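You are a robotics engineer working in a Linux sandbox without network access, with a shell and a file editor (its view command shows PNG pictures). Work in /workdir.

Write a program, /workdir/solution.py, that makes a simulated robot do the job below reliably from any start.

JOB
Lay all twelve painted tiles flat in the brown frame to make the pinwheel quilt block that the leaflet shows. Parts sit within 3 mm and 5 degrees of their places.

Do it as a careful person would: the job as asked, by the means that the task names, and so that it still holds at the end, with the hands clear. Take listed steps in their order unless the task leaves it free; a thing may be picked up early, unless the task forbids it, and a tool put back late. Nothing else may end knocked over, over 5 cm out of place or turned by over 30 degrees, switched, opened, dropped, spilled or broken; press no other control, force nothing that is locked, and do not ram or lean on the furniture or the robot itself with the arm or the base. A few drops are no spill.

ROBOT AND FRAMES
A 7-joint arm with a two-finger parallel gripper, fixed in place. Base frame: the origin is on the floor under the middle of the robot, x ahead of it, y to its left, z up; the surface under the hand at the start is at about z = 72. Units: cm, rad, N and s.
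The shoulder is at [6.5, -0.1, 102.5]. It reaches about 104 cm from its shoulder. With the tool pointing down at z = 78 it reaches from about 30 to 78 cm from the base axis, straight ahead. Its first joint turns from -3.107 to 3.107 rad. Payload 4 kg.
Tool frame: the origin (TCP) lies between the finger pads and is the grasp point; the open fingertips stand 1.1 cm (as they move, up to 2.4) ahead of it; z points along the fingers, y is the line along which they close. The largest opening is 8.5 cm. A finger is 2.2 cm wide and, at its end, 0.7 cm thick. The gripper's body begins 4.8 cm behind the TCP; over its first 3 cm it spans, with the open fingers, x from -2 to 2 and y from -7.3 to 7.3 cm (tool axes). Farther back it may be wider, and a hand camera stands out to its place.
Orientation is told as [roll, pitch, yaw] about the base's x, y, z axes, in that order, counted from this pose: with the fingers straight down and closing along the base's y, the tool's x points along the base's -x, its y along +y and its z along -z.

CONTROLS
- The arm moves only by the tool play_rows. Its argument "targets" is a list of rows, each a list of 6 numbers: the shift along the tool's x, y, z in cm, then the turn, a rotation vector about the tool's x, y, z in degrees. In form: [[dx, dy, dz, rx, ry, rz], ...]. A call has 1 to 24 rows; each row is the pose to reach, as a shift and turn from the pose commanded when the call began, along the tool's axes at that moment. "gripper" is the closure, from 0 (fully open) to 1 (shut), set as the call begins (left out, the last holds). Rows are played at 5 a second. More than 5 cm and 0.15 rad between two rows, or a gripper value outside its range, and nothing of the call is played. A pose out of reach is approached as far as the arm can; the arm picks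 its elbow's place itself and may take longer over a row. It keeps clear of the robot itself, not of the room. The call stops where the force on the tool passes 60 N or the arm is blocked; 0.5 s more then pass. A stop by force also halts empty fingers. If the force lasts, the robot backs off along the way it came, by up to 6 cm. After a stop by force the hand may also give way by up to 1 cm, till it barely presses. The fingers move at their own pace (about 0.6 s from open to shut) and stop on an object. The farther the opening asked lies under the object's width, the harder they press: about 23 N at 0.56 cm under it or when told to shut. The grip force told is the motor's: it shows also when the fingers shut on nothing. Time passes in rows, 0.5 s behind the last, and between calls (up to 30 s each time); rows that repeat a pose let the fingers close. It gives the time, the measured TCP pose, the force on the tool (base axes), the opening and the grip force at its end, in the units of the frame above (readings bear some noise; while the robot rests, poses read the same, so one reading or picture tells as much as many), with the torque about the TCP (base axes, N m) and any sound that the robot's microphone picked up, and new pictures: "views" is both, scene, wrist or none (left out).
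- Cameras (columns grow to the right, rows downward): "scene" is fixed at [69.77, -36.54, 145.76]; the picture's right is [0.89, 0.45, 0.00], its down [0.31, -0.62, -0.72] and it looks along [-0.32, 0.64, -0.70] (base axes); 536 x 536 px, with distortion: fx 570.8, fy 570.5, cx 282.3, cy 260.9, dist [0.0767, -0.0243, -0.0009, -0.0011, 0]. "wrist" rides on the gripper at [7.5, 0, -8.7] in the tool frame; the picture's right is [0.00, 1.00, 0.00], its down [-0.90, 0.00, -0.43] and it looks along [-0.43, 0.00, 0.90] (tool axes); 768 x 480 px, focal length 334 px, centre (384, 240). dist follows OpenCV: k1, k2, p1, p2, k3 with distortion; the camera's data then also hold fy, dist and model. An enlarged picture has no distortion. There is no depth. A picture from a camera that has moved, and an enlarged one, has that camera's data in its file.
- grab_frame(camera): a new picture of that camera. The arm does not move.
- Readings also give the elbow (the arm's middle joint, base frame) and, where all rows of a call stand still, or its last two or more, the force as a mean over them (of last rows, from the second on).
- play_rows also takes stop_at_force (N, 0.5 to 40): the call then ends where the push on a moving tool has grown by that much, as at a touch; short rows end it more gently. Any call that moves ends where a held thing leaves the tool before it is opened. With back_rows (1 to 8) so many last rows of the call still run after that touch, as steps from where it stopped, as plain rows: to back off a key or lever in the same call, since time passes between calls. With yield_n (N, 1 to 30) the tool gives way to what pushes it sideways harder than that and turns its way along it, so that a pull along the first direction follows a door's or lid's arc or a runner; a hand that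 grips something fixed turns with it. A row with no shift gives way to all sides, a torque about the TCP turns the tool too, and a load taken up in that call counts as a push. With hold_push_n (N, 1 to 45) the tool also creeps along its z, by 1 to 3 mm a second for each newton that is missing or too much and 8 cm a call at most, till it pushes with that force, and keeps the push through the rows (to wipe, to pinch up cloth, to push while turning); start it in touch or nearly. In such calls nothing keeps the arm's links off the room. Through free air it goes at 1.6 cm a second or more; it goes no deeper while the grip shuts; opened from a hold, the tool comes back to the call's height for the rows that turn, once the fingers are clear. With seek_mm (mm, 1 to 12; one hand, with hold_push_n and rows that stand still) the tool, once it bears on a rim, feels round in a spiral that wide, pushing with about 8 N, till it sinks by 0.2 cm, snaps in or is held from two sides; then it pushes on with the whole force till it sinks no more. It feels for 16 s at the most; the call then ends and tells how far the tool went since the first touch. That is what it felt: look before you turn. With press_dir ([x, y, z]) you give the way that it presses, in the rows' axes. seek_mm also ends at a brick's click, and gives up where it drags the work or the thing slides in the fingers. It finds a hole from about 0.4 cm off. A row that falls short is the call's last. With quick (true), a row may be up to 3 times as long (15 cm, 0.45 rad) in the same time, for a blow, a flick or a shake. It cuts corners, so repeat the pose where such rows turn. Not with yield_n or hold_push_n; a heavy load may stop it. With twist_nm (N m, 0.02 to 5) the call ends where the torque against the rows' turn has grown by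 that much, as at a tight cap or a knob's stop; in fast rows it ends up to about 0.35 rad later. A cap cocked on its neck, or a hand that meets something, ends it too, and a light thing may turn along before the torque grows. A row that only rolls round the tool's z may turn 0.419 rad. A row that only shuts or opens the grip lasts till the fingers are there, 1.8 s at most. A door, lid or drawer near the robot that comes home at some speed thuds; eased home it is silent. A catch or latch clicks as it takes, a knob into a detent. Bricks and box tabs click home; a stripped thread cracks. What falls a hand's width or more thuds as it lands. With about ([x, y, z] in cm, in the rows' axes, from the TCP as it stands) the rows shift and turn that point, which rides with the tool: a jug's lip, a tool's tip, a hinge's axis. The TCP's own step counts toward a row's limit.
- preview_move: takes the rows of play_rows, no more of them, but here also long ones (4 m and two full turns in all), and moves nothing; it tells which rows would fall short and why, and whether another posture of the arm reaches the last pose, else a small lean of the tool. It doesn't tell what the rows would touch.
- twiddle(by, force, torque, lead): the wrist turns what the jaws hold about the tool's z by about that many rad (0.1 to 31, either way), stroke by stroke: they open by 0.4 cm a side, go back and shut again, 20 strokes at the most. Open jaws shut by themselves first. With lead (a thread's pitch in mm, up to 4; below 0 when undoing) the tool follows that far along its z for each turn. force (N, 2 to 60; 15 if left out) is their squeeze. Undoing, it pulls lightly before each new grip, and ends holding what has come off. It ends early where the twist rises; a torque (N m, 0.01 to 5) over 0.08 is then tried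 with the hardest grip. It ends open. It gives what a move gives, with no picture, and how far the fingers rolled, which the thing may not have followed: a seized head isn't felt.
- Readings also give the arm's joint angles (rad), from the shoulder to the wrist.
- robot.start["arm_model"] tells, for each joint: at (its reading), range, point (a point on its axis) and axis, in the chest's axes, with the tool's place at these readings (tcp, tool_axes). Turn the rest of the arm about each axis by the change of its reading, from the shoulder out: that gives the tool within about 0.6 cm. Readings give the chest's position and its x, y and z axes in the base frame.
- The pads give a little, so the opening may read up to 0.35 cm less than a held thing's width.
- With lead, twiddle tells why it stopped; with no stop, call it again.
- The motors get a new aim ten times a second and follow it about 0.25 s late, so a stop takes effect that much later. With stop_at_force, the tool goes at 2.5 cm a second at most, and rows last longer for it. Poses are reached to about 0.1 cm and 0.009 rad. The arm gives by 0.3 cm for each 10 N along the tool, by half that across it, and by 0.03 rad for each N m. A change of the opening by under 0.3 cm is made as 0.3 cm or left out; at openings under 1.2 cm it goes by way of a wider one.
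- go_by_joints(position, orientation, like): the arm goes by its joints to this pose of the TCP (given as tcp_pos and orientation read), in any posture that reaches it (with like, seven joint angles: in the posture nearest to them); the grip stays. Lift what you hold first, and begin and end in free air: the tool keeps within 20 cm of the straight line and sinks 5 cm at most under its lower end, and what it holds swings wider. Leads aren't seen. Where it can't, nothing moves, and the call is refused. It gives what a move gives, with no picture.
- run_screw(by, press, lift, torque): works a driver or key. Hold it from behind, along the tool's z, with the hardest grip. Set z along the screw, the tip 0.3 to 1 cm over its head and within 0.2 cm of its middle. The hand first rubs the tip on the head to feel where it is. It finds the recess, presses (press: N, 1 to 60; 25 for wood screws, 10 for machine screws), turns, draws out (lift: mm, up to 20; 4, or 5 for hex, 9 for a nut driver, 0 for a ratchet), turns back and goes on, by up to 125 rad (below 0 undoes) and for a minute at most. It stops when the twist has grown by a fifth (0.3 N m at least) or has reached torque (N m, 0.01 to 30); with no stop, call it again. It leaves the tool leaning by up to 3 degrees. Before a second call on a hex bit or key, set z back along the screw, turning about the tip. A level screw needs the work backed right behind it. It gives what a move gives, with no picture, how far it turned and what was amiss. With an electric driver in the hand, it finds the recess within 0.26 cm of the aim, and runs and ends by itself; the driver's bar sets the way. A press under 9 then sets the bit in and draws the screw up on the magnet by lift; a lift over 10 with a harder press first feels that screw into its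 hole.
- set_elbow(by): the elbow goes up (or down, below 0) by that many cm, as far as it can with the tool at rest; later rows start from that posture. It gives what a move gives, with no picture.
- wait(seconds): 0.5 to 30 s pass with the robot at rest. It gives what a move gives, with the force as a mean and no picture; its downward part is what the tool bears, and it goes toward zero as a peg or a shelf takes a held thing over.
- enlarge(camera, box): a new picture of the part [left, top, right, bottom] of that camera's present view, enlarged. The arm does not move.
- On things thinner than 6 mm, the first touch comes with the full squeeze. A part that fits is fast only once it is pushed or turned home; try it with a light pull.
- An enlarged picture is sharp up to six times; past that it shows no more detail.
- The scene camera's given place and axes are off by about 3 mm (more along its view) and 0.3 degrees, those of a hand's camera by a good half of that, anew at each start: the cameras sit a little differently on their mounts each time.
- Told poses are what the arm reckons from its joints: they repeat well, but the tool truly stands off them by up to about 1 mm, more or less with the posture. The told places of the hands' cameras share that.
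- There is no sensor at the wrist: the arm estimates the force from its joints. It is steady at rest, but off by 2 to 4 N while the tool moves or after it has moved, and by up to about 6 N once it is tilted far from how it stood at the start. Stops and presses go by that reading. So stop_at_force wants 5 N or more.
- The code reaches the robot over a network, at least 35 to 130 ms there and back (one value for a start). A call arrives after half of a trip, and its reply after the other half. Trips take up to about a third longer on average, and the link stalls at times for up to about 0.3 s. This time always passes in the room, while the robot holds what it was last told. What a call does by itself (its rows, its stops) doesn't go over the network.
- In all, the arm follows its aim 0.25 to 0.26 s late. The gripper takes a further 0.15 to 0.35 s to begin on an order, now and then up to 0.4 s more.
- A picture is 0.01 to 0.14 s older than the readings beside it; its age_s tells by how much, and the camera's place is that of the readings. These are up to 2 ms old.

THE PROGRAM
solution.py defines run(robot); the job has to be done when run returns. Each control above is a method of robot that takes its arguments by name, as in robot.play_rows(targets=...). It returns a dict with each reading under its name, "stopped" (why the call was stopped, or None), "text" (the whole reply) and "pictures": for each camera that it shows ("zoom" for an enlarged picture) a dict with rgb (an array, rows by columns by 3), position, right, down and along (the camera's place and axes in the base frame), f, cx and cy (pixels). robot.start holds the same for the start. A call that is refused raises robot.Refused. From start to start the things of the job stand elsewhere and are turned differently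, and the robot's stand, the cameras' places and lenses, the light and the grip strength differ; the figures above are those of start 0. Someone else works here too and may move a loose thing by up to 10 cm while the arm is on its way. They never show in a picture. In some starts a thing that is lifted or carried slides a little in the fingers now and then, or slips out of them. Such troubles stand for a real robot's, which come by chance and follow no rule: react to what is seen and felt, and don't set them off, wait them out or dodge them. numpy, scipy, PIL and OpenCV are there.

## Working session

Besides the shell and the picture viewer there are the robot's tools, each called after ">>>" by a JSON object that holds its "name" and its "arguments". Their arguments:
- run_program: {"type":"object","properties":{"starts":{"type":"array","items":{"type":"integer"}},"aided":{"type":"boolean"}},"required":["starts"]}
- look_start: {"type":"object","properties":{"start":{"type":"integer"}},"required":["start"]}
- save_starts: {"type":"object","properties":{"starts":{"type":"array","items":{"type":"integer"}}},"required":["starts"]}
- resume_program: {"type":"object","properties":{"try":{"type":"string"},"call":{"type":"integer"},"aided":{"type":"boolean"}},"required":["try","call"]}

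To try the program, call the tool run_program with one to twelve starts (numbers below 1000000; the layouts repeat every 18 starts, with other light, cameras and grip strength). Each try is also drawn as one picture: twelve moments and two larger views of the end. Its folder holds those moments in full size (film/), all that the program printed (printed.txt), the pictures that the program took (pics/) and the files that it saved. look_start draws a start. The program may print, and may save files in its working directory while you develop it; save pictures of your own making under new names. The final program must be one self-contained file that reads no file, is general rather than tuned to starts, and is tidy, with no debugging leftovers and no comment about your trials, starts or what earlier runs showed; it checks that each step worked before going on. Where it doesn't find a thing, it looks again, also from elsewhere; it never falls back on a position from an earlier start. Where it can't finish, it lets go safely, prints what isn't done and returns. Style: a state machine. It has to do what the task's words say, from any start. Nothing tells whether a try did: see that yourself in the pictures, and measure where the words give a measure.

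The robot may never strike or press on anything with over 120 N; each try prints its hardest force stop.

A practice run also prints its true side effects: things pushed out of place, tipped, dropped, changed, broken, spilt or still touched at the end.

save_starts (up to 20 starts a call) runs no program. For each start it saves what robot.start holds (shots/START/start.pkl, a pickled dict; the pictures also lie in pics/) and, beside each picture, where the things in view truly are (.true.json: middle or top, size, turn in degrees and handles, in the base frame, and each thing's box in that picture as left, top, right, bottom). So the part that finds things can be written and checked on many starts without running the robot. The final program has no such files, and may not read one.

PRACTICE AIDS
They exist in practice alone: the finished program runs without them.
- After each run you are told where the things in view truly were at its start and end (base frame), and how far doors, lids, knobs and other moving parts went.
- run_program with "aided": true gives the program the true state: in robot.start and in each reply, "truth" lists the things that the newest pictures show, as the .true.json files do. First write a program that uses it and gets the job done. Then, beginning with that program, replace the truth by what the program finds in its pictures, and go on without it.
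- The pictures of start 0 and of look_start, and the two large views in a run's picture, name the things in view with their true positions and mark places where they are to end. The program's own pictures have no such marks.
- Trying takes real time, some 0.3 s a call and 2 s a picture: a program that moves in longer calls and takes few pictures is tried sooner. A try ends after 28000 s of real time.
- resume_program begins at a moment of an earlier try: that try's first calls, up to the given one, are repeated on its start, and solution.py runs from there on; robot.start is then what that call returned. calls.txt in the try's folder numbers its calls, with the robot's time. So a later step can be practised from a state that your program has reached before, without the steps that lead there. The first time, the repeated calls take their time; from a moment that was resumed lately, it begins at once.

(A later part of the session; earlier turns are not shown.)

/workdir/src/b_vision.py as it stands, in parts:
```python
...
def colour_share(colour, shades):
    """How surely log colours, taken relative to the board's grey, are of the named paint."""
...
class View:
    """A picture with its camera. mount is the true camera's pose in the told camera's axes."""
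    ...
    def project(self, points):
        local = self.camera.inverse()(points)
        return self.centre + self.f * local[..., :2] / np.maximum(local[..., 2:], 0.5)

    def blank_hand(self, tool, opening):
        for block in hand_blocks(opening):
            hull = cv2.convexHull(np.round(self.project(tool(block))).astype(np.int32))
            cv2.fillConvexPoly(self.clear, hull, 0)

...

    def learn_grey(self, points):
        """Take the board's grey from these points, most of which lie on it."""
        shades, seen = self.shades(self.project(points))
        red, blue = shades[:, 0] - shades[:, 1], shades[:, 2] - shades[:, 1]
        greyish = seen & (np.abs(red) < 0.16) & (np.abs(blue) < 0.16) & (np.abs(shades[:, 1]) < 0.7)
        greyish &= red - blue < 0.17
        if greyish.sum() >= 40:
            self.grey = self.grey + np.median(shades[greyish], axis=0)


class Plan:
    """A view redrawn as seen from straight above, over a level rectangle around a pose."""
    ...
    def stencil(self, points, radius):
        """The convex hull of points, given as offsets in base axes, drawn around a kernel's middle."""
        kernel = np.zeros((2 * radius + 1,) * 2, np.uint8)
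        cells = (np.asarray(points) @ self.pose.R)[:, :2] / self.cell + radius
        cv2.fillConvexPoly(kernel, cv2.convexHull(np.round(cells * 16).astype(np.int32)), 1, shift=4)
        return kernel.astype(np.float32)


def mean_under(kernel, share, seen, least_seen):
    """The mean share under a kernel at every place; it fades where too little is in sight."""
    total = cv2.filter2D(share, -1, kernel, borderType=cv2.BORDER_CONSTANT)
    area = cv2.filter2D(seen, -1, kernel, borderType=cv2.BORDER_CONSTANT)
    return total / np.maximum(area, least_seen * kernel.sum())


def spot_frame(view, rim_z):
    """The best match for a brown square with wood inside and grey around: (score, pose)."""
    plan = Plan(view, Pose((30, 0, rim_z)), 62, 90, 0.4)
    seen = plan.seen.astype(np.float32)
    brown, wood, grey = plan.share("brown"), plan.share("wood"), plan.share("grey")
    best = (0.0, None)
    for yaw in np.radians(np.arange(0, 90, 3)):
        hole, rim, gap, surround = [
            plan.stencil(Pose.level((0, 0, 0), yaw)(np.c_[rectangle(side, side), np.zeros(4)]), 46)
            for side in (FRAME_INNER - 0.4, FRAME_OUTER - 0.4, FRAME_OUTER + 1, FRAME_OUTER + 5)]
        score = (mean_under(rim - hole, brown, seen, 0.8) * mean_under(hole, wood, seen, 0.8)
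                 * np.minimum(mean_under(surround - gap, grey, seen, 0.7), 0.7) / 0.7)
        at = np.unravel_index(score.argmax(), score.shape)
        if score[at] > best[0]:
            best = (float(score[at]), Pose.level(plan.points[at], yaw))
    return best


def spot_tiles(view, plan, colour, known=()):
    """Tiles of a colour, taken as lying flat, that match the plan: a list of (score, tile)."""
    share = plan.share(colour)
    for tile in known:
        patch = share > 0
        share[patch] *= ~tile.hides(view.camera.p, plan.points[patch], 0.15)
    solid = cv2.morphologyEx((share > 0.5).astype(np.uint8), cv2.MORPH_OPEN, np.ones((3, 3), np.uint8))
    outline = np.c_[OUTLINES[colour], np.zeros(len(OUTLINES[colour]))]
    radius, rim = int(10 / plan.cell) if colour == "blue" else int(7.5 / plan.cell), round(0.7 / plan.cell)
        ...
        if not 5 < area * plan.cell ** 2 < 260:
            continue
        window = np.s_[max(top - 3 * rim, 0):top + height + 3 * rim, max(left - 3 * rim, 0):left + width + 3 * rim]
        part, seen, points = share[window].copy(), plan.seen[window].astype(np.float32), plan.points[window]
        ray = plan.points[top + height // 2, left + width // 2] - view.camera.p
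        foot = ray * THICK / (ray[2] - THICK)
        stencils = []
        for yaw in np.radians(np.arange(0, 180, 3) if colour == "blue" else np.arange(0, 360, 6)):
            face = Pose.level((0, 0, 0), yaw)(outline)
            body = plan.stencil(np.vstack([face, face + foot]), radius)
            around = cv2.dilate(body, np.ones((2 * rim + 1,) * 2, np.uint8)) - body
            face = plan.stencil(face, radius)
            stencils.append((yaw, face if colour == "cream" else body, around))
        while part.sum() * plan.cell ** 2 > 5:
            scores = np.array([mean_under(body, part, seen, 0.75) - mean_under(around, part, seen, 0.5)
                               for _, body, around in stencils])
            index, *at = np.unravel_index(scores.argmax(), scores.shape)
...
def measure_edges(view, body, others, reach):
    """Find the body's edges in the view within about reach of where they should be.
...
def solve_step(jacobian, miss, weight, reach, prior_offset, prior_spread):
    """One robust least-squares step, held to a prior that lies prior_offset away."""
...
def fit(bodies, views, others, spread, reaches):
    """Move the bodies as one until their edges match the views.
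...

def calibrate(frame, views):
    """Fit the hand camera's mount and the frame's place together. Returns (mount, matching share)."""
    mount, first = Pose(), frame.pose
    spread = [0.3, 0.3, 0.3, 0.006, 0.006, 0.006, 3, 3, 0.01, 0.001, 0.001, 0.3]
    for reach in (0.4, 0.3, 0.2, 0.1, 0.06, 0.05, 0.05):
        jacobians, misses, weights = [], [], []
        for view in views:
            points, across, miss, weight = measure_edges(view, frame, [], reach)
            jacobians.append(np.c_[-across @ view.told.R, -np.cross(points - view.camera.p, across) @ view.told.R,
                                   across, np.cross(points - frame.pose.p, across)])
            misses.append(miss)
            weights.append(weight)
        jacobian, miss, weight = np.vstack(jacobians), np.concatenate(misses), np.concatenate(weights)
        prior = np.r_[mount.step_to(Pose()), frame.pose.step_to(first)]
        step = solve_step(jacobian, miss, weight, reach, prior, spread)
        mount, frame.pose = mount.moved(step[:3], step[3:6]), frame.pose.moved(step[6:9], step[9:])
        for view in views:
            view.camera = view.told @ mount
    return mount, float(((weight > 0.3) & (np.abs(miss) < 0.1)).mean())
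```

```bash
cd /workdir && rm -f dev/det_*.png dev/mont_*.png && cp -r src src_v0 && cat > src/a_geometry.py <<'E'
"""Lay twelve painted tiles into the frame as the pinwheel quilt block of the leaflet.

Lengths are in cm and angles in rad. Tiles, frame, board and leaflet are prisms of known shape
whose poses are fitted to the edges in the hand camera's pictures. The state machine is class Job.
"""
from collections import Counter, namedtuple
from itertools import product

import cv2
import numpy as np
from scipy.spatial.transform import Rotation

# ---------------------------------------------------------------- the things and the design

THICK = 1.4
PATCH, BORDER, SEAM = 6.0, 2.4, 0.06
FRAME_OUTER, FRAME_INNER = 20.06, 16.92
FRAME_HEIGHT, RIM_HEIGHT = 1.5, 0.7
BOARD_LENGTH, BOARD_WIDTH, BOARD_THICK = 88.0, 29.5, 0.6
LEAFLET_WIDTH, LEAFLET_HEIGHT, LEAFLET_LEAN = 42.0, 30.3, np.radians(30)
TABLE_Z = 72.0
UP = np.array([0.0, 0.0, 1.0])


def rectangle(length, width):
    return np.array([[-1, -1], [1, -1], [1, 1], [-1, 1]]) * [length / 2, width / 2]


# A tile's origin is the middle of its top face's grip line, and its y axis runs along that line.
TRIANGLE_HEIGHT = PATCH / np.sqrt(2) - SEAM / 2 * (1 + np.sqrt(2))
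TRIANGLE = np.array([[-1, -0.5], [1, -0.5], [0, 0.5]]) * TRIANGLE_HEIGHT
STRIP = rectangle(2 * PATCH + BORDER - SEAM, BORDER - SEAM)
OUTLINES = {"blue": STRIP, "red": TRIANGLE, "yellow": TRIANGLE, "cream": TRIANGLE}


def wrap(angle, period=2 * np.pi):
    return (angle + period / 2) % period - period / 2


def heading(angle):
    return np.array([np.cos(angle), np.sin(angle), 0.0])


def turn(vector):
    return cv2.Rodrigues(np.asarray(vector, float))[0]


def turn_vector(matrix):
    return Rotation.from_matrix(matrix).as_rotvec()


def norm(vector):
    return float(np.linalg.norm(vector))


def ramp(value, low, high):
    return np.clip((value - low) / (high - low), 0.0, 1.0)


def grid(*axes):
    return np.array(list(product(*axes)), float)


class Pose:
    """A place p and axes R. a @ b chains two poses, and a(points) carries points out of a."""

    def __init__(self, p=(0, 0, 0), R=None):
        self.p = np.array(p, float)
        self.R = np.eye(3) if R is None else np.array(R, float)

    @staticmethod
    def level(p, yaw):
        return Pose(p, turn(UP * yaw))

    def __matmul__(self, other):
        return Pose(self(other.p), self.R @ other.R)

    def __call__(self, points):
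        return np.asarray(points, float) @ self.R.T + self.p

    def inverse(self):
        return Pose(-self.R.T @ self.p, self.R.T)

    def moved(self, shift, spin=(0, 0, 0)):
        return Pose(self.p + shift, turn(spin) @ self.R)

    def step_to(self, other):
        return np.r_[other.p - self.p, turn_vector(other.R @ self.R.T)]

    def flat_at(self, z):
        return Pose.level((*self.p[:2], z), self.yaw)

    @property
    def yaw(self):
        return float(np.arctan2(self.R[1, 0] - self.R[0, 1], self.R[0, 0] + self.R[1, 1]))

    @property
    def tilt(self):
        return float(np.arccos(np.clip(self.R[2, 2], -1, 1)))


def spun(angle):
    return Pose.level((0, 0, 0), angle)


def outward_normals(outline):
    sides = np.roll(outline, -1, -2) - outline
    return sides[..., ::-1] * [1, -1] / np.linalg.norm(sides, axis=-1, keepdims=True)


def gap_between(outlines, other):
    """The gap between each of some convex outlines and another one; negative where they overlap."""
    def beyond(a, b):
        offsets = b[..., None, :, :] - a[..., :, None, :]
        return (offsets * outward_normals(a)[..., None, :]).sum(-1).min(-1).max(-1)

    return np.maximum(beyond(outlines, other), beyond(other, outlines))


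class Prism:
    """A convex outline, counter-clockwise, that reaches from its pose down by its depth."""

    def __init__(self, colour, outline, depth, pose):
        self.colour, self.outline, self.depth, self.pose = colour, outline, depth, pose
        self.normals = outward_normals(outline)
        self.offsets = (self.normals * outline).sum(1)

    def top(self):
        return self.pose(np.c_[self.outline, np.zeros(len(self.outline))])

    def corners(self):
        return np.vstack([self.top(), self.top() - self.pose.R[:, 2] * self.depth])

    def rims(self):
        """The top face's edges as (start, end, height of the wall under it)."""
        return [(a, b, self.depth) for a, b in zip(self.outline, np.roll(self.outline, -1, 0))]

    def parts(self):
        return [self]

    def heights_over_faces(self, points, margin=0.0):
        local = self.pose.inverse()(np.atleast_2d(points))
        sides = local[:, :2] @ self.normals.T - self.offsets
        return np.c_[sides, local[:, 2], -self.depth - local[:, 2]] - margin

    def distance(self, points):
        """A lower bound of the points' distance from the prism; negative inside it."""
        return self.heights_over_faces(points).max(1)

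    def room_under(self, points):
        """How far the points can sink until one of them meets the top face."""
        heights = self.heights_over_faces(points)
        return heights[heights[:, :-2].max(1) < 0.2, -2].min(initial=np.inf)

    def hides(self, eye, points, margin=0.0):
        start, end = self.heights_over_faces(eye, margin), self.heights_over_faces(points, margin)
        rate = end - start
        rate[np.abs(rate) < 1e-9] = 1e-9
        crossing = -start / rate
        enter = np.where(rate < 0, crossing, 0.0).max(1)
        leave = np.where(rate > 0, crossing, 1.0).min(1)
        return enter < np.minimum(leave, 1.0)


class Tile(Prism):
    def __init__(self, colour, pose):
        super().__init__(colour, OUTLINES[colour], THICK, pose)
        self.width = float(np.ptp(self.outline[:, 1]))

    def face_points(self):
        """Points spread over the top face, away from its edges."""
        points = grid(np.arange(-7, 7.1, 0.5), np.arange(-2, 2.1, 0.5), [0])
        return self.pose(points[(points[:, :2] @ self.normals.T - self.offsets).max(1) < -0.3])


class Frame(Prism):
    """The frame. Its origin is level with the rim, and its y axis points to the leaflet."""

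    def __init__(self, pose):
        super().__init__("brown", rectangle(FRAME_OUTER, FRAME_OUTER), FRAME_HEIGHT, pose)

    def rims(self):
        inner = rectangle(FRAME_INNER, FRAME_INNER)
        return super().rims() + [(b, a, RIM_HEIGHT) for a, b in zip(inner, np.roll(inner, -1, 0))]

    def rails(self):
        rail = rectangle(FRAME_OUTER, (FRAME_OUTER - FRAME_INNER) / 2) + [0, (FRAME_OUTER + FRAME_INNER) / 4]
        return [Prism("brown", rail, FRAME_HEIGHT, self.pose @ spun(k * np.pi / 2)) for k in range(4)]

    def parts(self):
        floor = Prism("wood", self.outline, FRAME_HEIGHT - RIM_HEIGHT, self.pose.moved(-UP * RIM_HEIGHT))
        return self.rails() + [floor]


def leaflet_on(foot):
    """The leaflet with the room behind it, from the level pose of its lower edge's middle."""
    sheet = foot @ Pose(R=turn((np.pi / 2 - LEAFLET_LEAN, 0, 0))) @ Pose((0, LEAFLET_HEIGHT / 2, 0))
    return Prism("cream", rectangle(LEAFLET_WIDTH, LEAFLET_HEIGHT), 20.0, sheet)


# A tile's place in the frame's axes, and the aim for it, a little farther out to widen the last gaps.
Slot = namedtuple("Slot", "colour place aim")


def slots(colour, quarters, x, y, yaw, outward):
    place = Pose.level((x, y, THICK - RIM_HEIGHT), yaw)
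    return [Slot(colour, spun(k * np.pi / 2) @ place, spun(k * np.pi / 2) @ place.moved((*outward, 0)))
            for k in quarters]


DESIGN = (slots("blue", range(4), BORDER / 2, PATCH + BORDER / 2, 0, (0.06, 0.11))
          + slots("red", (1, 3), -PATCH / 4, PATCH * 3 / 4, -np.pi / 4, (0, 0.11))
          + slots("yellow", (0, 2), -PATCH / 4, PATCH * 3 / 4, -np.pi / 4, (0, 0.11))
          + slots("cream", range(4), PATCH / 4, PATCH * 3 / 4, np.pi / 4, (0.05, 0.02)))

# ---------------------------------------------------------------- the hand's shape

DOWN = np.diag([1.0, -1.0, -1.0])
CAMERA = np.array([7.5, 0.0, -8.7])
HAND_BODY = np.vstack([grid((-2.5, 2.5), (-7.5, 0, 7.5), (-4.8, -9)), grid((6, 10), (-4.5, 0, 4.5), (-7, -12)),
                       grid((-5, 5), (-5, 5), (-12, -18, -24, -30))])


def hand_down(p, facing):
    """The tool pointing down, with its camera standing out in the direction of the angle facing."""
    return Pose.level(p, facing) @ Pose(R=DOWN)


def facing_of(tool):
    return Pose(R=tool.R @ DOWN).yaw


def fingertip_lead(opening):
    """How far the fingertips stand ahead of the TCP; they swing on a link."""
    return float(np.sqrt(5.75 ** 2 - (opening / 2 - 0.55) ** 2) - 3.32)


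def finger_points(opening):
    """Points on the ends of both fingers, in tool axes."""
    pad = grid(np.linspace(-1.1, 1.1, 5), (0.05, 0.4, 0.75), (0, -1))
    back = np.vstack([grid((-0.8, 0, 0.8), [1.2], [-0.3]), grid((-0.8, 0, 0.8), [1.5], (-1.2, -2.4))])
    finger = np.vstack([pad, back]) + [0, opening / 2, fingertip_lead(opening)]
    return np.vstack([finger, finger * [1, -1, 1]])


def hand_blocks(opening):
    """Corner points, in tool axes, of convex blocks that enclose the fingers and the palm."""
    half, tip = opening / 2, fingertip_lead(opening)

    def slab(x, inner, outer, z):
        return [[sx * x, y, z] for sx in (-1, 1) for y in (inner, outer)]

    finger = [slab(1.1, half, half + 0.75, tip) + slab(1.1, half, half + 0.75, tip - 3.8),
              slab(0.8, half + 0.3, half + 1.3, tip - 0.2) + slab(0.8, half + 0.3, half + 1.9, tip - 4.0),
              slab(2.0, half + 0.2, half + 2.0, tip - 3.6) + slab(2.0, 0.7, 7.3, -6.5)]
    palm = slab(3.0, -3.5, 3.5, -5.4) + slab(3.0, -3.5, 3.5, -7.0)
    return [np.array(block) * [1, side, 1] for block in finger for side in (-1, 1)] + [np.array(palm)]
E
cat > src/c_arm.py <<'E'

# ---------------------------------------------------------------- the arm

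WIDE_OPEN = 8.5
WRIST_REACH = (25.6, 72.4)
SWING_LIMIT = 2.65
TOUCH_FORCE = 6


class Stopped(Exception):
    """A move through free air did not arrive."""


class Arm:
    """The arm and its gripper. Rows count from the commanded pose, which aim keeps track of."""

    def __init__(self, robot):
        self.robot = robot
        model = robot.start["arm_model"]
        joints = np.array(model["point"])
        self.shoulder = np.r_[joints[0, :2], joints[1, 2]] + robot.start["chest position"]
        self.wrist = -UP * norm(joints[5] - model["tcp"])
        self.read(robot.start)
        self.aim = self.pose

    def read(self, reply):
        axes = Rotation.from_euler("xyz", reply["orientation"]).as_matrix() @ turn(UP * np.pi) @ DOWN
        self.pose = Pose(reply["tcp_pos"], axes)
        self.opening, self.squeeze = reply["gripper_width"], reply["finger_force"]

    def azimuth(self, point):
        return float(np.arctan2(point[1] - self.shoulder[1], point[0] - self.shoulder[0]))

    def swing(self, tool):
        """The last joint's angle, about: zero with the camera on the side away from the robot."""
        return wrap(facing_of(tool) - self.azimuth(tool.p))

    def strain(self, tool):
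        """Zero for an easy pose, one at the limit of the arm's reach or of its last joint."""
        reach = norm(tool(self.wrist) - self.shoulder)
        return max(0.0, 1 - (reach - WRIST_REACH[0]) / 3, 1 - (WRIST_REACH[1] - reach) / 3,
                   1 - (SWING_LIMIT - abs(self.swing(tool))) / 0.6)

    def way(self, start, goal, stride):
        """Poses along the straight line, turning the way that keeps the last joint in its range."""
        spin = self.swing(goal) - self.swing(start) + wrap(self.azimuth(goal.p) - self.azimuth(start.p))
        leans = [turn_vector(end.R @ hand_down(end.p, facing_of(end)).R.T) for end in (start, goal)]
        count = int(max(norm(goal.p - start.p) / stride, (abs(spin) + norm(leans[1] - leans[0])) / 0.14)) + 1
        return [hand_down(start.p, facing_of(start) + spin * share).moved(
            (goal.p - start.p) * share, leans[0] + (leans[1] - leans[0]) * share)
            for share in np.arange(1, count + 1) / count]

    def play(self, poses, **options):
        """Go through the poses. Returns whether the last one was reached."""
        for first in range(0, len(poses), 24):
            batch = poses[first:first + 24]
            steps = [self.aim.inverse() @ pose for pose in batch]
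            rows = [[*step.p.tolist(), *np.degrees(turn_vector(step.R)).tolist()] for step in steps]
            reply = self.robot.play_rows(targets=rows, **options)
            self.read(reply)
            error = batch[-1].step_to(self.pose)
            if reply["stopped"] or norm(error[:3]) > 1.0 or norm(error[3:]) > 0.06:
                self.aim = self.pose
                return False
            self.aim = batch[-1].moved(error[:3] / 4, error[3:] / 4)
        return True

    def move(self, *goals, stride=4.0, opening=None):
        """Go through free air by way of the goals, and come to rest."""
        poses = [self.aim]
        for goal in goals:
            poses += self.way(poses[-1], goal, stride)
        options = {} if opening is None else {"gripper": self.closure(opening)}
        if not self.play(poses[1:] + poses[-1:], **options):
            raise Stopped

    def creep(self, *goals, stride=0.2, force=TOUCH_FORCE):
        """Go slowly by way of the goals. Returns False if a touch ended the move."""
        poses = [self.aim]
        for goal in goals:
            poses += self.way(poses[-1], goal, stride)
        return self.play(poses[1:], stop_at_force=force)

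    def unfold(self, goal):
        """Go to a pose high over the table, in the posture with the elbow up."""
        angles = Rotation.from_matrix(goal.R @ DOWN @ turn(UP * np.pi)).as_euler("xyz")
        posture = [self.azimuth(goal.p), 0.35, 0.0, 1.55, 0.0, 1.25, self.swing(goal)]
        self.read(self.robot.go_by_joints(position=goal.p.tolist(), orientation=angles.tolist(), like=posture))
        self.aim = self.pose

    @staticmethod
    def closure(opening):
        return float(np.clip(1 - opening / WIDE_OPEN, 0, 1))

    def grip(self, opening):
        self.play([self.aim], gripper=self.closure(opening))

    def holds(self, width):
        return abs(self.opening - width) < 0.4 and self.squeeze > 5

    def picture(self, camera="wrist"):
        return self.robot.grab_frame(camera=camera)["pictures"][camera]
E
python3 - <<'E'
import re
s=open('/workdir/src/b_vision.py').read()
a=s.index('def spot_frame'); b=s.index('def spot_tiles')
s=s[:a]+'''def spot_frame(view, rim_z):
    """The best match for a brown square with no grey inside and grey around: (score, pose)."""
    plan = Plan(view, Pose((30, 0, rim_z)), 62, 90, 0.4)
    seen = plan.seen.astype(np.float32)
    brown, grey = plan.share("brown"), plan.share("grey")
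    filling = np.max([plan.share(colour) for colour in ("wood", *OUTLINES)], axis=0)
    best = (0.0, None)
    for yaw in np.radians(np.arange(0, 90, 3)):
        hole, rim, gap, surround = [
            plan.stencil(spun(yaw)(np.c_[rectangle(side, side), np.zeros(4)]), 46)
            for side in (FRAME_INNER - 0.3, FRAME_OUTER - 0.4, FRAME_OUTER + 1, FRAME_OUTER + 5)]
        score = (mean_under(rim - hole, brown, seen, 0.8) * mean_under(hole, filling, seen, 0.8)
                 * np.minimum(mean_under(surround - gap, grey, seen, 0.7), 0.7) / 0.7)
        at = np.unravel_index(score.argmax(), score.shape)
        if score[at] > best[0]:
            best = (float(score[at]), Pose.level(plan.points[at], yaw))
    return best


'''+s[b:]
s=s.replace("Pose.level((0, 0, 0), yaw)(outline)","spun(yaw)(outline)")
s=s.replace('''    def learn_grey(self''','''    def paint(self, colour, points):
        """The colour's share at each of the points, and which of them are in plain sight."""
        shades, seen = self.shades(self.project(points))
        return colour_share(colour, shades) * seen, seen

    def learn_grey(self''')
a=s.index('def calibrate')
s=s[:a]+'''def calibrate(frame, views):
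    """Fit the hand camera's mount and the frame's place together. Returns (mount, matching share).

    Each view may be off a little by itself too, as the arm's joints are.
    """
    count, first = len(views), frame.pose
    spread = [0.3] * 3 + [0.006] * 3 + [3, 3, 0.01, 0.001, 0.001, 0.3] + ([0.03] * 3 + [0.0005] * 3) * count
    values = np.zeros(len(spread))
    for reach in (0.4, 0.3, 0.2, 0.1, 0.06, 0.05, 0.05):
        jacobians, misses, weights = [], [], []
        for index, view in enumerate(views):
            points, across, miss, weight = measure_edges(view, frame, [], reach)
            by_camera = -np.c_[across @ view.told.R, np.cross(points - view.camera.p, across) @ view.told.R]
            by_frame = np.c_[across, np.cross(points - frame.pose.p, across)]
            jacobians.append(np.c_[by_camera, by_frame, np.kron(np.eye(count)[index], by_camera)])
            misses.append(miss)
            weights.append(weight)
        miss, weight = np.concatenate(misses), np.concatenate(weights)
        values += solve_step(np.vstack(jacobians), miss, weight, reach, -values, spread)
        frame.pose = first.moved(values[6:9], values[9:12])
        for view, own in zip(views, values[12:].reshape(count, 6) + values[:6]):
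            view.camera = view.told @ Pose(own[:3], turn(own[3:]))
    return Pose(values[:3], turn(values[3:6])), float(((weight > 0.3) & (np.abs(miss) < 0.1)).mean())
'''
open('/workdir/src/b_vision.py','w').write(s)
E
cat > dev/rec.py <<'E'

# ======== development only: record everything
import pickle, time, traceback
np.set_printoptions(precision=2, suppress=True, linewidth=200)
class Rec:
    def __init__(s, robot):
        s.r=robot; s.Refused=robot.Refused; s.start=robot.start; s.log=[('start',{},s.pack(robot.start))]; s.truth=robot.start.get('truth'); s.t=0
    def pack(s,r):
        r=dict(r); r['pictures']={k:dict(p,rgb=cv2.imencode('.png',p['rgb'])[1]) for k,p in (r.get('pictures') or {}).items()}; return r
    def __getattr__(s,n):
        def f(**kw):
            r=getattr(s.r,n)(**kw); s.log.append((n,kw,s.pack(r)))
            if r.get('truth'): s.truth=r['truth']
            s.t=r.get('time_s',s.t)
            if r.get('stopped'): print(f'   [{len(s.log)-1}] stopped:',str(r['stopped'])[:90])
            return r
        return f
    def save(s): pickle.dump(s.log,open('log.pkl','wb'))
E
cat > dev/e1.py <<'E'
def viewpoint(arm,point,facing,height,aside=0):
    tool=hand_down(point+UP*(height+CAMERA[2])+heading(facing)*(0.22*height-CAMERA[0])+heading(facing+np.pi/2)*aside,facing)
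    axis=heading(arm.azimuth(point)-np.pi/2)
    for lean in (0,.06,-.06,.12,-.12,.18,-.18,.24,.3,.36,.42):
        t=Pose(point,turn(axis*lean))@Pose(-point)@tool
        if arm.strain(t)<.5: return t
    print('no view',point); return tool
def run(robot):
    r=Rec(robot); arm=Arm(r)
    try:
        sv=View(r.start['pictures']['scene']); sc,fp=spot_frame(sv,74.1)
        az=arm.azimuth(fp.p); up=az+wrap(fp.yaw-az,np.pi/2); fp=Pose.level(fp.p,up-np.pi/2); print(sc,fp.p,np.degrees(up))
        arm.unfold(viewpoint(arm,fp.p,up-1.5,38)); print(r.log[-1][2]['joint angles']); arm.move(arm.aim)
        v=View(arm.picture()); v.blank_hand(arm.pose,arm.opening); sc,f2=spot_frame(v,74.1); print(sc,f2.p,np.degrees(f2.yaw))
        fr=Frame(Pose.level(f2.p,fp.yaw+wrap(f2.yaw-fp.yaw,np.pi/2))); print(fit([fr],[v],[],[1,1,.3,.002,.002,.1],[.6,.4,.2,.1,.1]),fr.pose.p)
        up=fr.pose.yaw+np.pi/2; c=fr.pose.p
        arm.move(hand_down((*c[:2],77.5),up-1.5),opening=0)
        print(arm.creep(arm.aim.moved(-UP*3.2),stride=.15),arm.pose.p[2]-fingertip_lead(0),r.log[-1][2]['force'])
        z=arm.pose.p[2]-fingertip_lead(0)+RIM_HEIGHT; fr.pose=fr.pose.flat_at(z); arm.move(arm.aim.moved(UP*4)); vs=[]
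        for f,h in ((-2,24),(-1,16),(0,24),(1,16),(2,24)):
            arm.move(viewpoint(arm,c,up+f,h),opening=8.5); v=View(arm.picture()); v.blank_hand(arm.pose,arm.opening)
            v.learn_grey(fr.pose(grid(np.arange(-30,30.),np.arange(-15,12.),[-1.5]))); vs.append(v)
        m,q=calibrate(fr,vs); print('mount',m.p,turn_vector(m.R)*1000,q,fr.pose.p,np.degrees(fr.pose.yaw))
        for x,s in ((-42,1),(-24,1),(0,1),(24,-1),(42,-1)):
            arm.move(viewpoint(arm,fr.pose((x,-2,0)),up+s*np.pi/2,36)); arm.picture(); print(r.log[-2][2]['joint angles'])
    except Exception: traceback.print_exc()
    r.save()
E
cat src/[a-c]_*.py dev/rec.py dev/e1.py > solution.py; python3 -c "import solution"
```

```text
(no output)
```

>>> {"name": "run_program", "arguments": {"starts": [0,13,8], "aided": true}}

```text
start 0: the program ran to its end; ended at 48 s after 26 calls; force stops 0; side effects: none; picture: runs/007_start0/film.png
truly, at the start (base frame, cm): border strip middle [8.7, 63.4, 73.3], turned 46.0 degrees; red triangle tile middle [29.3, 57.2, 73.3], turned -35.0 degrees; cream triangle tile middle [38.6, 11.3, 72.9], turned 158.0 degrees; border strip middle [59.2, 14.4, 73.3], turned 43.0 degrees; yellow triangle tile middle [58.6, 26.8, 73.3], turned 50.0 degrees; cream triangle tile middle [11.9, 53.4, 73.3], turned -125.0 degrees; border strip middle [59.1, 2.8, 73.3], turned -162.0 degrees; red triangle tile middle [53.7, 34.1, 73.3], turned 69.0 degrees; cream triangle tile middle [17.5, 46.1, 73.3], turned -122.0 degrees; border strip middle [1.2, 65.4, 73.3], turned 38.0 degrees; yellow triangle tile middle [19.1, 63.4, 73.3], turned 145.0 degrees; cream triangle tile middle [42.2, 24.6, 73.3], turned -136.0 degrees; block frame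 middle [36.1, 41.0, 73.3], turned -45.0 degrees; quilt project board middle [34.6, 39.6, 72.3], turned -45.0 degrees
truly, at the end (base frame, cm): border strip middle [8.7, 63.4, 73.3], turned 46.0 degrees; red triangle tile middle [29.3, 57.2, 73.3], turned -35.0 degrees; cream triangle tile middle [38.6, 11.3, 72.9], turned 158.0 degrees; border strip middle [59.2, 14.4, 73.3], turned 43.0 degrees; yellow triangle tile middle [58.6, 26.8, 73.3], turned 50.0 degrees; cream triangle tile middle [11.9, 53.4, 73.3], turned -125.0 degrees; border strip middle [59.1, 2.8, 73.3], turned -162.0 degrees; red triangle tile middle [53.7, 34.1, 73.3], turned 69.0 degrees; cream triangle tile middle [17.5, 46.1, 73.3], turned -122.0 degrees; border strip middle [1.2, 65.4, 73.3], turned 38.0 degrees; yellow triangle tile middle [19.1, 63.4, 73.3], turned 145.0 degrees; cream triangle tile middle [42.2, 24.6, 73.3], turned -136.0 degrees
0.8787216544151306 [36.8 39.6 74.1] 45.0
[0.969, 0.473, 0.131, 1.278, -0.059, 1.396, -1.555]
0.8306025862693787 [36.4 41.2 74.1] 45.0
(0.8579545454545454, 151) [36.23 41.21 73.74]
   [5] stopped: stopped in row 15: the force on the tool changed by as much as was asked; the commanded po
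False 73.40636479149833 [-0.6, -1.1, 0.8]
mount [ 0.22  0.   -0.33] [-4.32  0.86 -0.11] 0.9987616099071207 [36.07 41.07 74.11] -45.066502853179756
[1.4, 0.906, -0.654, 0.675, 0.525, 1.545, 0.564]
[1.08, 0.782, -0.721, 0.949, 0.482, 1.55, 0.712]
[0.504, 0.571, -0.778, 1.347, 0.398, 1.381, 1.082]
[0.443, 0.506, -0.017, 1.286, 0.012, 1.349, -1.251]
[0.171, 0.73, 0.019, 0.887, -0.01, 1.527, -0.942]

start 13: the program ran to its end; ended at 49 s after 26 calls; force stops 0; side effects: none; picture: runs/007_start13/film.png
truly, at the start (base frame, cm): border strip middle [52.8, 36.9, 73.3], turned 166.0 degrees; red triangle tile middle [56.1, 14.7, 73.3], turned -80.0 degrees; cream triangle tile middle [46.5, -17.7, 73.3], turned 57.0 degrees; border strip middle [47.0, -36.7, 73.3], turned -2.0 degrees; yellow triangle tile middle [55.4, -27.5, 73.3], turned 5.0 degrees; cream triangle tile middle [41.2, 24.4, 73.3], turned -170.0 degrees; border strip middle [48.0, -42.5, 73.3], turned 1.0 degrees; red triangle tile middle [63.4, -27.8, 73.1], turned 179.0 degrees; cream triangle tile middle [32.4, 1.3, 73.3], turned 8.0 degrees; border strip middle [55.8, 43.3, 73.1], turned -3.0 degrees; yellow triangle tile middle [53.4, 26.3, 73.3], turned 100.0 degrees; cream triangle tile middle [36.3, -23.2, 73.3], turned -164.0 degrees; block frame middle [49.5, -1.5, 73.3], turned -90.0 degrees; quilt project board middle [47.5, -1.5, 72.3], turned -90.0 degrees; quilt block leaflet middle [76.8, 5.8, 85.3], turned -98.0 degrees
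truly, at the end (base frame, cm): border strip middle [52.8, 36.9, 73.3], turned 166.0 degrees; red triangle tile middle [56.1, 14.7, 73.3], turned -80.0 degrees; cream triangle tile middle [46.5, -17.7, 73.3], turned 57.0 degrees; border strip middle [47.0, -36.7, 73.3], turned -2.0 degrees; yellow triangle tile middle [55.4, -27.5, 73.3], turned 5.0 degrees; cream triangle tile middle [41.2, 24.4, 73.3], turned -170.0 degrees; border strip middle [48.0, -42.5, 73.3], turned 1.0 degrees; red triangle tile middle [63.4, -27.8, 73.1], turned 179.0 degrees; cream triangle tile middle [32.4, 1.3, 73.3], turned 8.0 degrees; border strip middle [55.8, 43.3, 73.1], turned -3.0 degrees; yellow triangle tile middle [53.4, 26.3, 73.3], turned 100.0 degrees; cream triangle tile middle [36.3, -23.2, 73.3], turned -164.0 degrees
0.911832869052887 [48.8 -2.  74.1] 3.0
[-0.065, 0.304, 0.002, 1.532, 0.003, 1.302, -1.381]
0.7991234660148621 [49.6 -1.6 74.1] 0.0
(0.9431818181818182, 166) [49.46 -1.54 74.33]
   [5] stopped: stopped in row 15: the force on the tool changed by as much as was asked; the commanded po
False 73.38636479149834 [0.7, 0.7, 2.8]
mount [-0.11 -0.04  0.28] [ 0.08 -1.94  0.24] 0.9993765586034913 [49.58 -1.5  74.09] -89.90823320416574
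[0.489, 0.798, -0.735, 0.93, 0.503, 1.567, 0.517]
[0.005, 0.552, -0.836, 1.405, 0.407, 1.363, 0.724]
[-0.637, 0.421, -0.88, 1.6, 0.333, 1.281, 1.276]
[-0.611, 0.461, -0.079, 1.368, 0.033, 1.312, -1.04]
[-0.834, 0.764, -0.049, 0.829, 0.031, 1.55, -0.771]

start 8: the program ran to its end; ended at 52 s after 26 calls; force stops 0; side effects: none; picture: runs/007_start8/film.png
truly, at the start (base frame, cm): border strip middle [16.7, 56.6, 73.3], turned -135.0 degrees; red triangle tile middle [34.4, 67.5, 73.3], turned -156.0 degrees; cream triangle tile middle [51.7, 17.2, 73.3], turned -8.0 degrees; border strip middle [69.8, 10.8, 73.3], turned 43.0 degrees; yellow triangle tile middle [70.6, 25.4, 73.3], turned 65.0 degrees; cream triangle tile middle [17.5, 48.5, 73.3], turned 36.0 degrees; border strip middle [72.2, 4.9, 73.3], turned -119.0 degrees; red triangle tile middle [82.2, 13.0, 73.3], turned -68.0 degrees; cream triangle tile middle [32.8, 26.5, 73.2], turned 117.0 degrees; border strip middle [9.4, 64.2, 73.2], turned -23.0 degrees; yellow triangle tile middle [23.9, 69.3, 73.3], turned 49.0 degrees; cream triangle tile middle [58.6, 26.0, 73.3], turned -120.0 degrees; quilt project board middle [45.3, 36.1, 72.3], turned -45.0 degrees; block frame middle [46.7, 37.5, 73.3], turned -45.0 degrees
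truly, at the end (base frame, cm): border strip middle [16.7, 56.6, 73.3], turned -135.0 degrees; red triangle tile middle [34.4, 67.5, 73.3], turned -156.0 degrees; cream triangle tile middle [51.7, 17.2, 73.3], turned -8.0 degrees; border strip middle [69.8, 10.8, 73.3], turned 43.0 degrees; yellow triangle tile middle [70.6, 25.4, 73.3], turned 64.0 degrees; cream triangle tile middle [17.5, 48.5, 73.3], turned 36.0 degrees; border strip middle [72.2, 4.9, 73.3], turned -119.0 degrees; red triangle tile middle [82.2, 13.0, 73.3], turned -68.0 degrees; cream triangle tile middle [32.8, 26.5, 73.2], turned 117.0 degrees; border strip middle [9.4, 64.2, 73.2], turned -23.0 degrees; yellow triangle tile middle [23.9, 69.3, 73.3], turned 48.0 degrees; cream triangle tile middle [58.6, 26.0, 73.3], turned -120.0 degrees
0.9043373465538025 [46.8 37.6 74.1] 45.0
[0.93, 0.628, 0.422, 1.047, -0.244, 1.511, -1.279]
0.8434736132621765 [46.4 37.2 74.1] 45.0
(0.9602272727272727, 169) [46.47 37.35 74.09]
   [5] stopped: stopped in row 16: the force on the tool changed by as much as was asked; the commanded po
False 73.34636479149833 [0.3, 1.6, 0.6]
mount [-0.02  0.02  0.08] [ 2.27 -2.48 -1.73] 0.9962616822429906 [46.65 37.46 74.05] -44.818919858391645
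[1.307, 0.887, -0.433, 0.641, 0.342, 1.597, 0.798]
[0.977, 0.721, -0.464, 0.977, 0.3, 1.503, 0.998]
[0.497, 0.609, -0.476, 1.185, 0.267, 1.408, 1.414]
[0.417, 0.738, 0.246, 0.883, -0.168, 1.536, -1.009]
[0.162, 0.84, 0.243, 0.695, -0.19, 1.504, -0.785]
```

```bash
ls /workdir/runs
```

```text
002_start0
003_start1
004_start1
005_start15
007_start0
007_start13
007_start8
```

```bash
cd /workdir && cat >> dev/lib.py <<'E'
def load(run):
    L=pickle.load(open(f'{run}/log.pkl','rb'))
    return L
def unpack(r):
    r=dict(r); r['pictures']={k:dict(p,rgb=cv2.imdecode(p['rgb'],1)) for k,p in r['pictures'].items()}; return r
def pics(L): return [i for i,l in enumerate(L) if l[2]['pictures'] and i]
def label(im,t):
    im=im.copy(); cv2.putText(im,str(t),(5,22),0,.7,(255,0,255),2); return im
def rgb(L,i): return list(unpack(L[i][2])['pictures'].values())[-1]['rgb']
E
python3 - <<'E'
exec(open('/workdir/dev/lib.py').read())
L=load('runs/007_start13'); print(L[5][2]['stopped']); P=pics(L); print(P)
L2=load('runs/007_start8'); P2=pics(L2)
sheet([label(rgb(L,i),i) for i in P[-5:]]+[label(rgb(L2,i),i) for i in P2[-4:]],3,0.66)
E
```

```text
stopped in row 15: the force on the tool changed by as much as was asked; the commanded pose now lies on the row's line, as far along as the tool got
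[3, 8, 10, 12, 14, 16, 18, 20, 22, 24, 26]
```

View /workdir/dev/v.png

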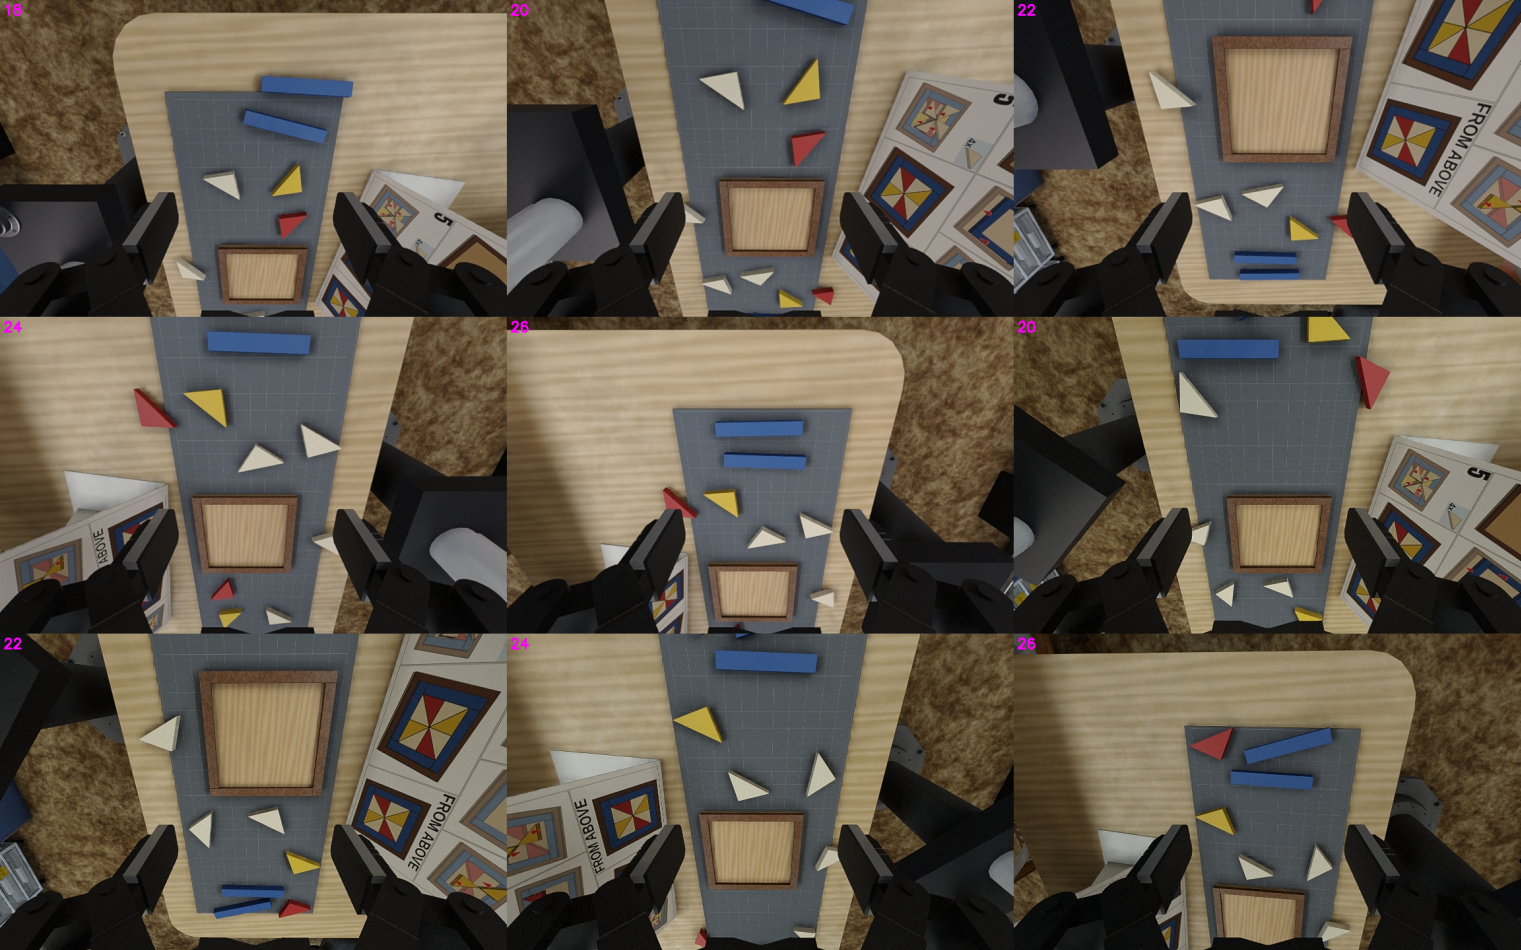

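```bash
cd /workdir && cat > dev/t6.py <<'E'
exec(open('dev/lib.py').read())
def tool_of(r): return Pose(r['tcp_pos'],Rotation.from_euler('xyz',r['orientation']).as_matrix()@turn(UP*np.pi)@DOWN)
def view_at(L,i,grey=USUAL_GREY,mount=Pose()):
    v=View(list(unpack(L[i][2])['pictures'].values())[-1],grey,mount); j=i
    while 'tcp_pos' not in L[j][2]: j-=1
    v.blank_hand(tool_of(L[j][2]),L[j][2]['gripper_width']); return v
def things(L,i):
    t=L[i][2].get('truth') or []
    return t['things'] if isinstance(t,dict) else t
if __name__=='__main__':
  for run in sys.argv[1:]:
    L=load(run); P=pics(L); T={t['name']:t for i in P for t in things(L,i)}
    f=T['block frame']; F=Pose.level((*f['centre'][:2],74.1),np.radians(f['yaw'])); print({k:v for k,v in T['quilt block leaflet'].items() if k!='box'})
    lf=T['quilt block leaflet']; ly=np.radians(lf['yaw'])
    for i in P[-4:-1]:
        v=view_at(L,i); v.learn_grey(F(grid(np.arange(-40,40.),np.arange(-15,12.),[-1.5])))
        foot=Pose.level((*lf['centre'][:2],72),ly)@Pose((0,-9.6,0)); lp=leaflet_on(foot)
        out=[]
        for pts in (lp.pose(grid(np.arange(-19,19.),[-14.3],[0])),lp.pose(grid(np.arange(-19,19.),np.arange(-13,0.),[0])),foot(grid((-24,24),np.arange(0,6.),[0]))):
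            s,seen=v.shades(v.project(pts)); s=s[seen]
            if len(s): out.append(np.round(np.percentile(np.c_[s[:,1],s[:,0]-s[:,1]-(s[:,2]-s[:,1])/2],[20,50,80],axis=0).T.ravel(),2))
        print(i,*out)
E
sed -i 's/^def load(run):/def load(run):/' dev/lib.py; python3 dev/t6.py runs/007_start0 runs/007_start13 runs/007_start8
```

```text
{'name': 'quilt block leaflet', 'centre': [58.3, 57.3, 85.3], 'size': [42.0, 19.3, 26.5], 'yaw': -39.0, 'tilt': 0, 'foot_top_z': [72.0, 98.5]}
20 [-0.35  0.24  0.52  0.15  0.19  0.25] [0.06 0.4  0.58 0.14 0.15 0.31] [0.65 0.66 0.67 0.25 0.25 0.25]
22 [0.44 0.47 0.49 0.15 0.15 0.15] [-0.67  0.27  0.53  0.14  0.15  0.45]
24 [0.37 0.47 0.53 0.15 0.16 0.16] [-0.8   0.24  0.5   0.13  0.16  0.47] [0.67 0.69 0.7  0.23 0.24 0.24]
{'name': 'quilt block leaflet', 'centre': [76.8, 5.8, 85.3], 'size': [42.0, 19.3, 26.5], 'yaw': -98.0, 'tilt': 0, 'foot_top_z': [72.0, 98.5]}
20 [0.18 0.26 0.35 0.21 0.23 0.25] [-0.64  0.29  0.51  0.09  0.16  0.39] [0.49 0.52 0.56 0.26 0.28 0.31]
22 [0.35 0.39 0.41 0.16 0.17 0.18] [-0.86  0.04  0.48  0.14  0.16  0.59] [0.43 0.45 0.47 0.3  0.31 0.32]
24 [0.32 0.35 0.36 0.16 0.17 0.17] [-0.72  0.14  0.46  0.15  0.16  0.38] [0.47 0.48 0.5  0.28 0.3  0.31]
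{'name': 'quilt block leaflet', 'centre': [66.3, 56.8, 85.3], 'size': [42.0, 19.3, 26.5], 'yaw': -50.0, 'tilt': 0, 'foot_top_z': [72.0, 98.5]}
20 [0.44 0.46 0.51 0.17 0.17 0.18] [-0.34  0.33  0.52  0.09  0.16  0.36] [0.59 0.61 0.63 0.25 0.27 0.28]
22 [0.42 0.43 0.46 0.16 0.16 0.17] [-0.9   0.06  0.5  -0.07  0.16  0.59]
24 [0.45 0.47 0.49 0.16 0.16 0.17] [-0.93 -0.65  0.4  -0.29  0.18  0.67] [0.53 0.56 0.58 0.27 0.28 0.28]
```

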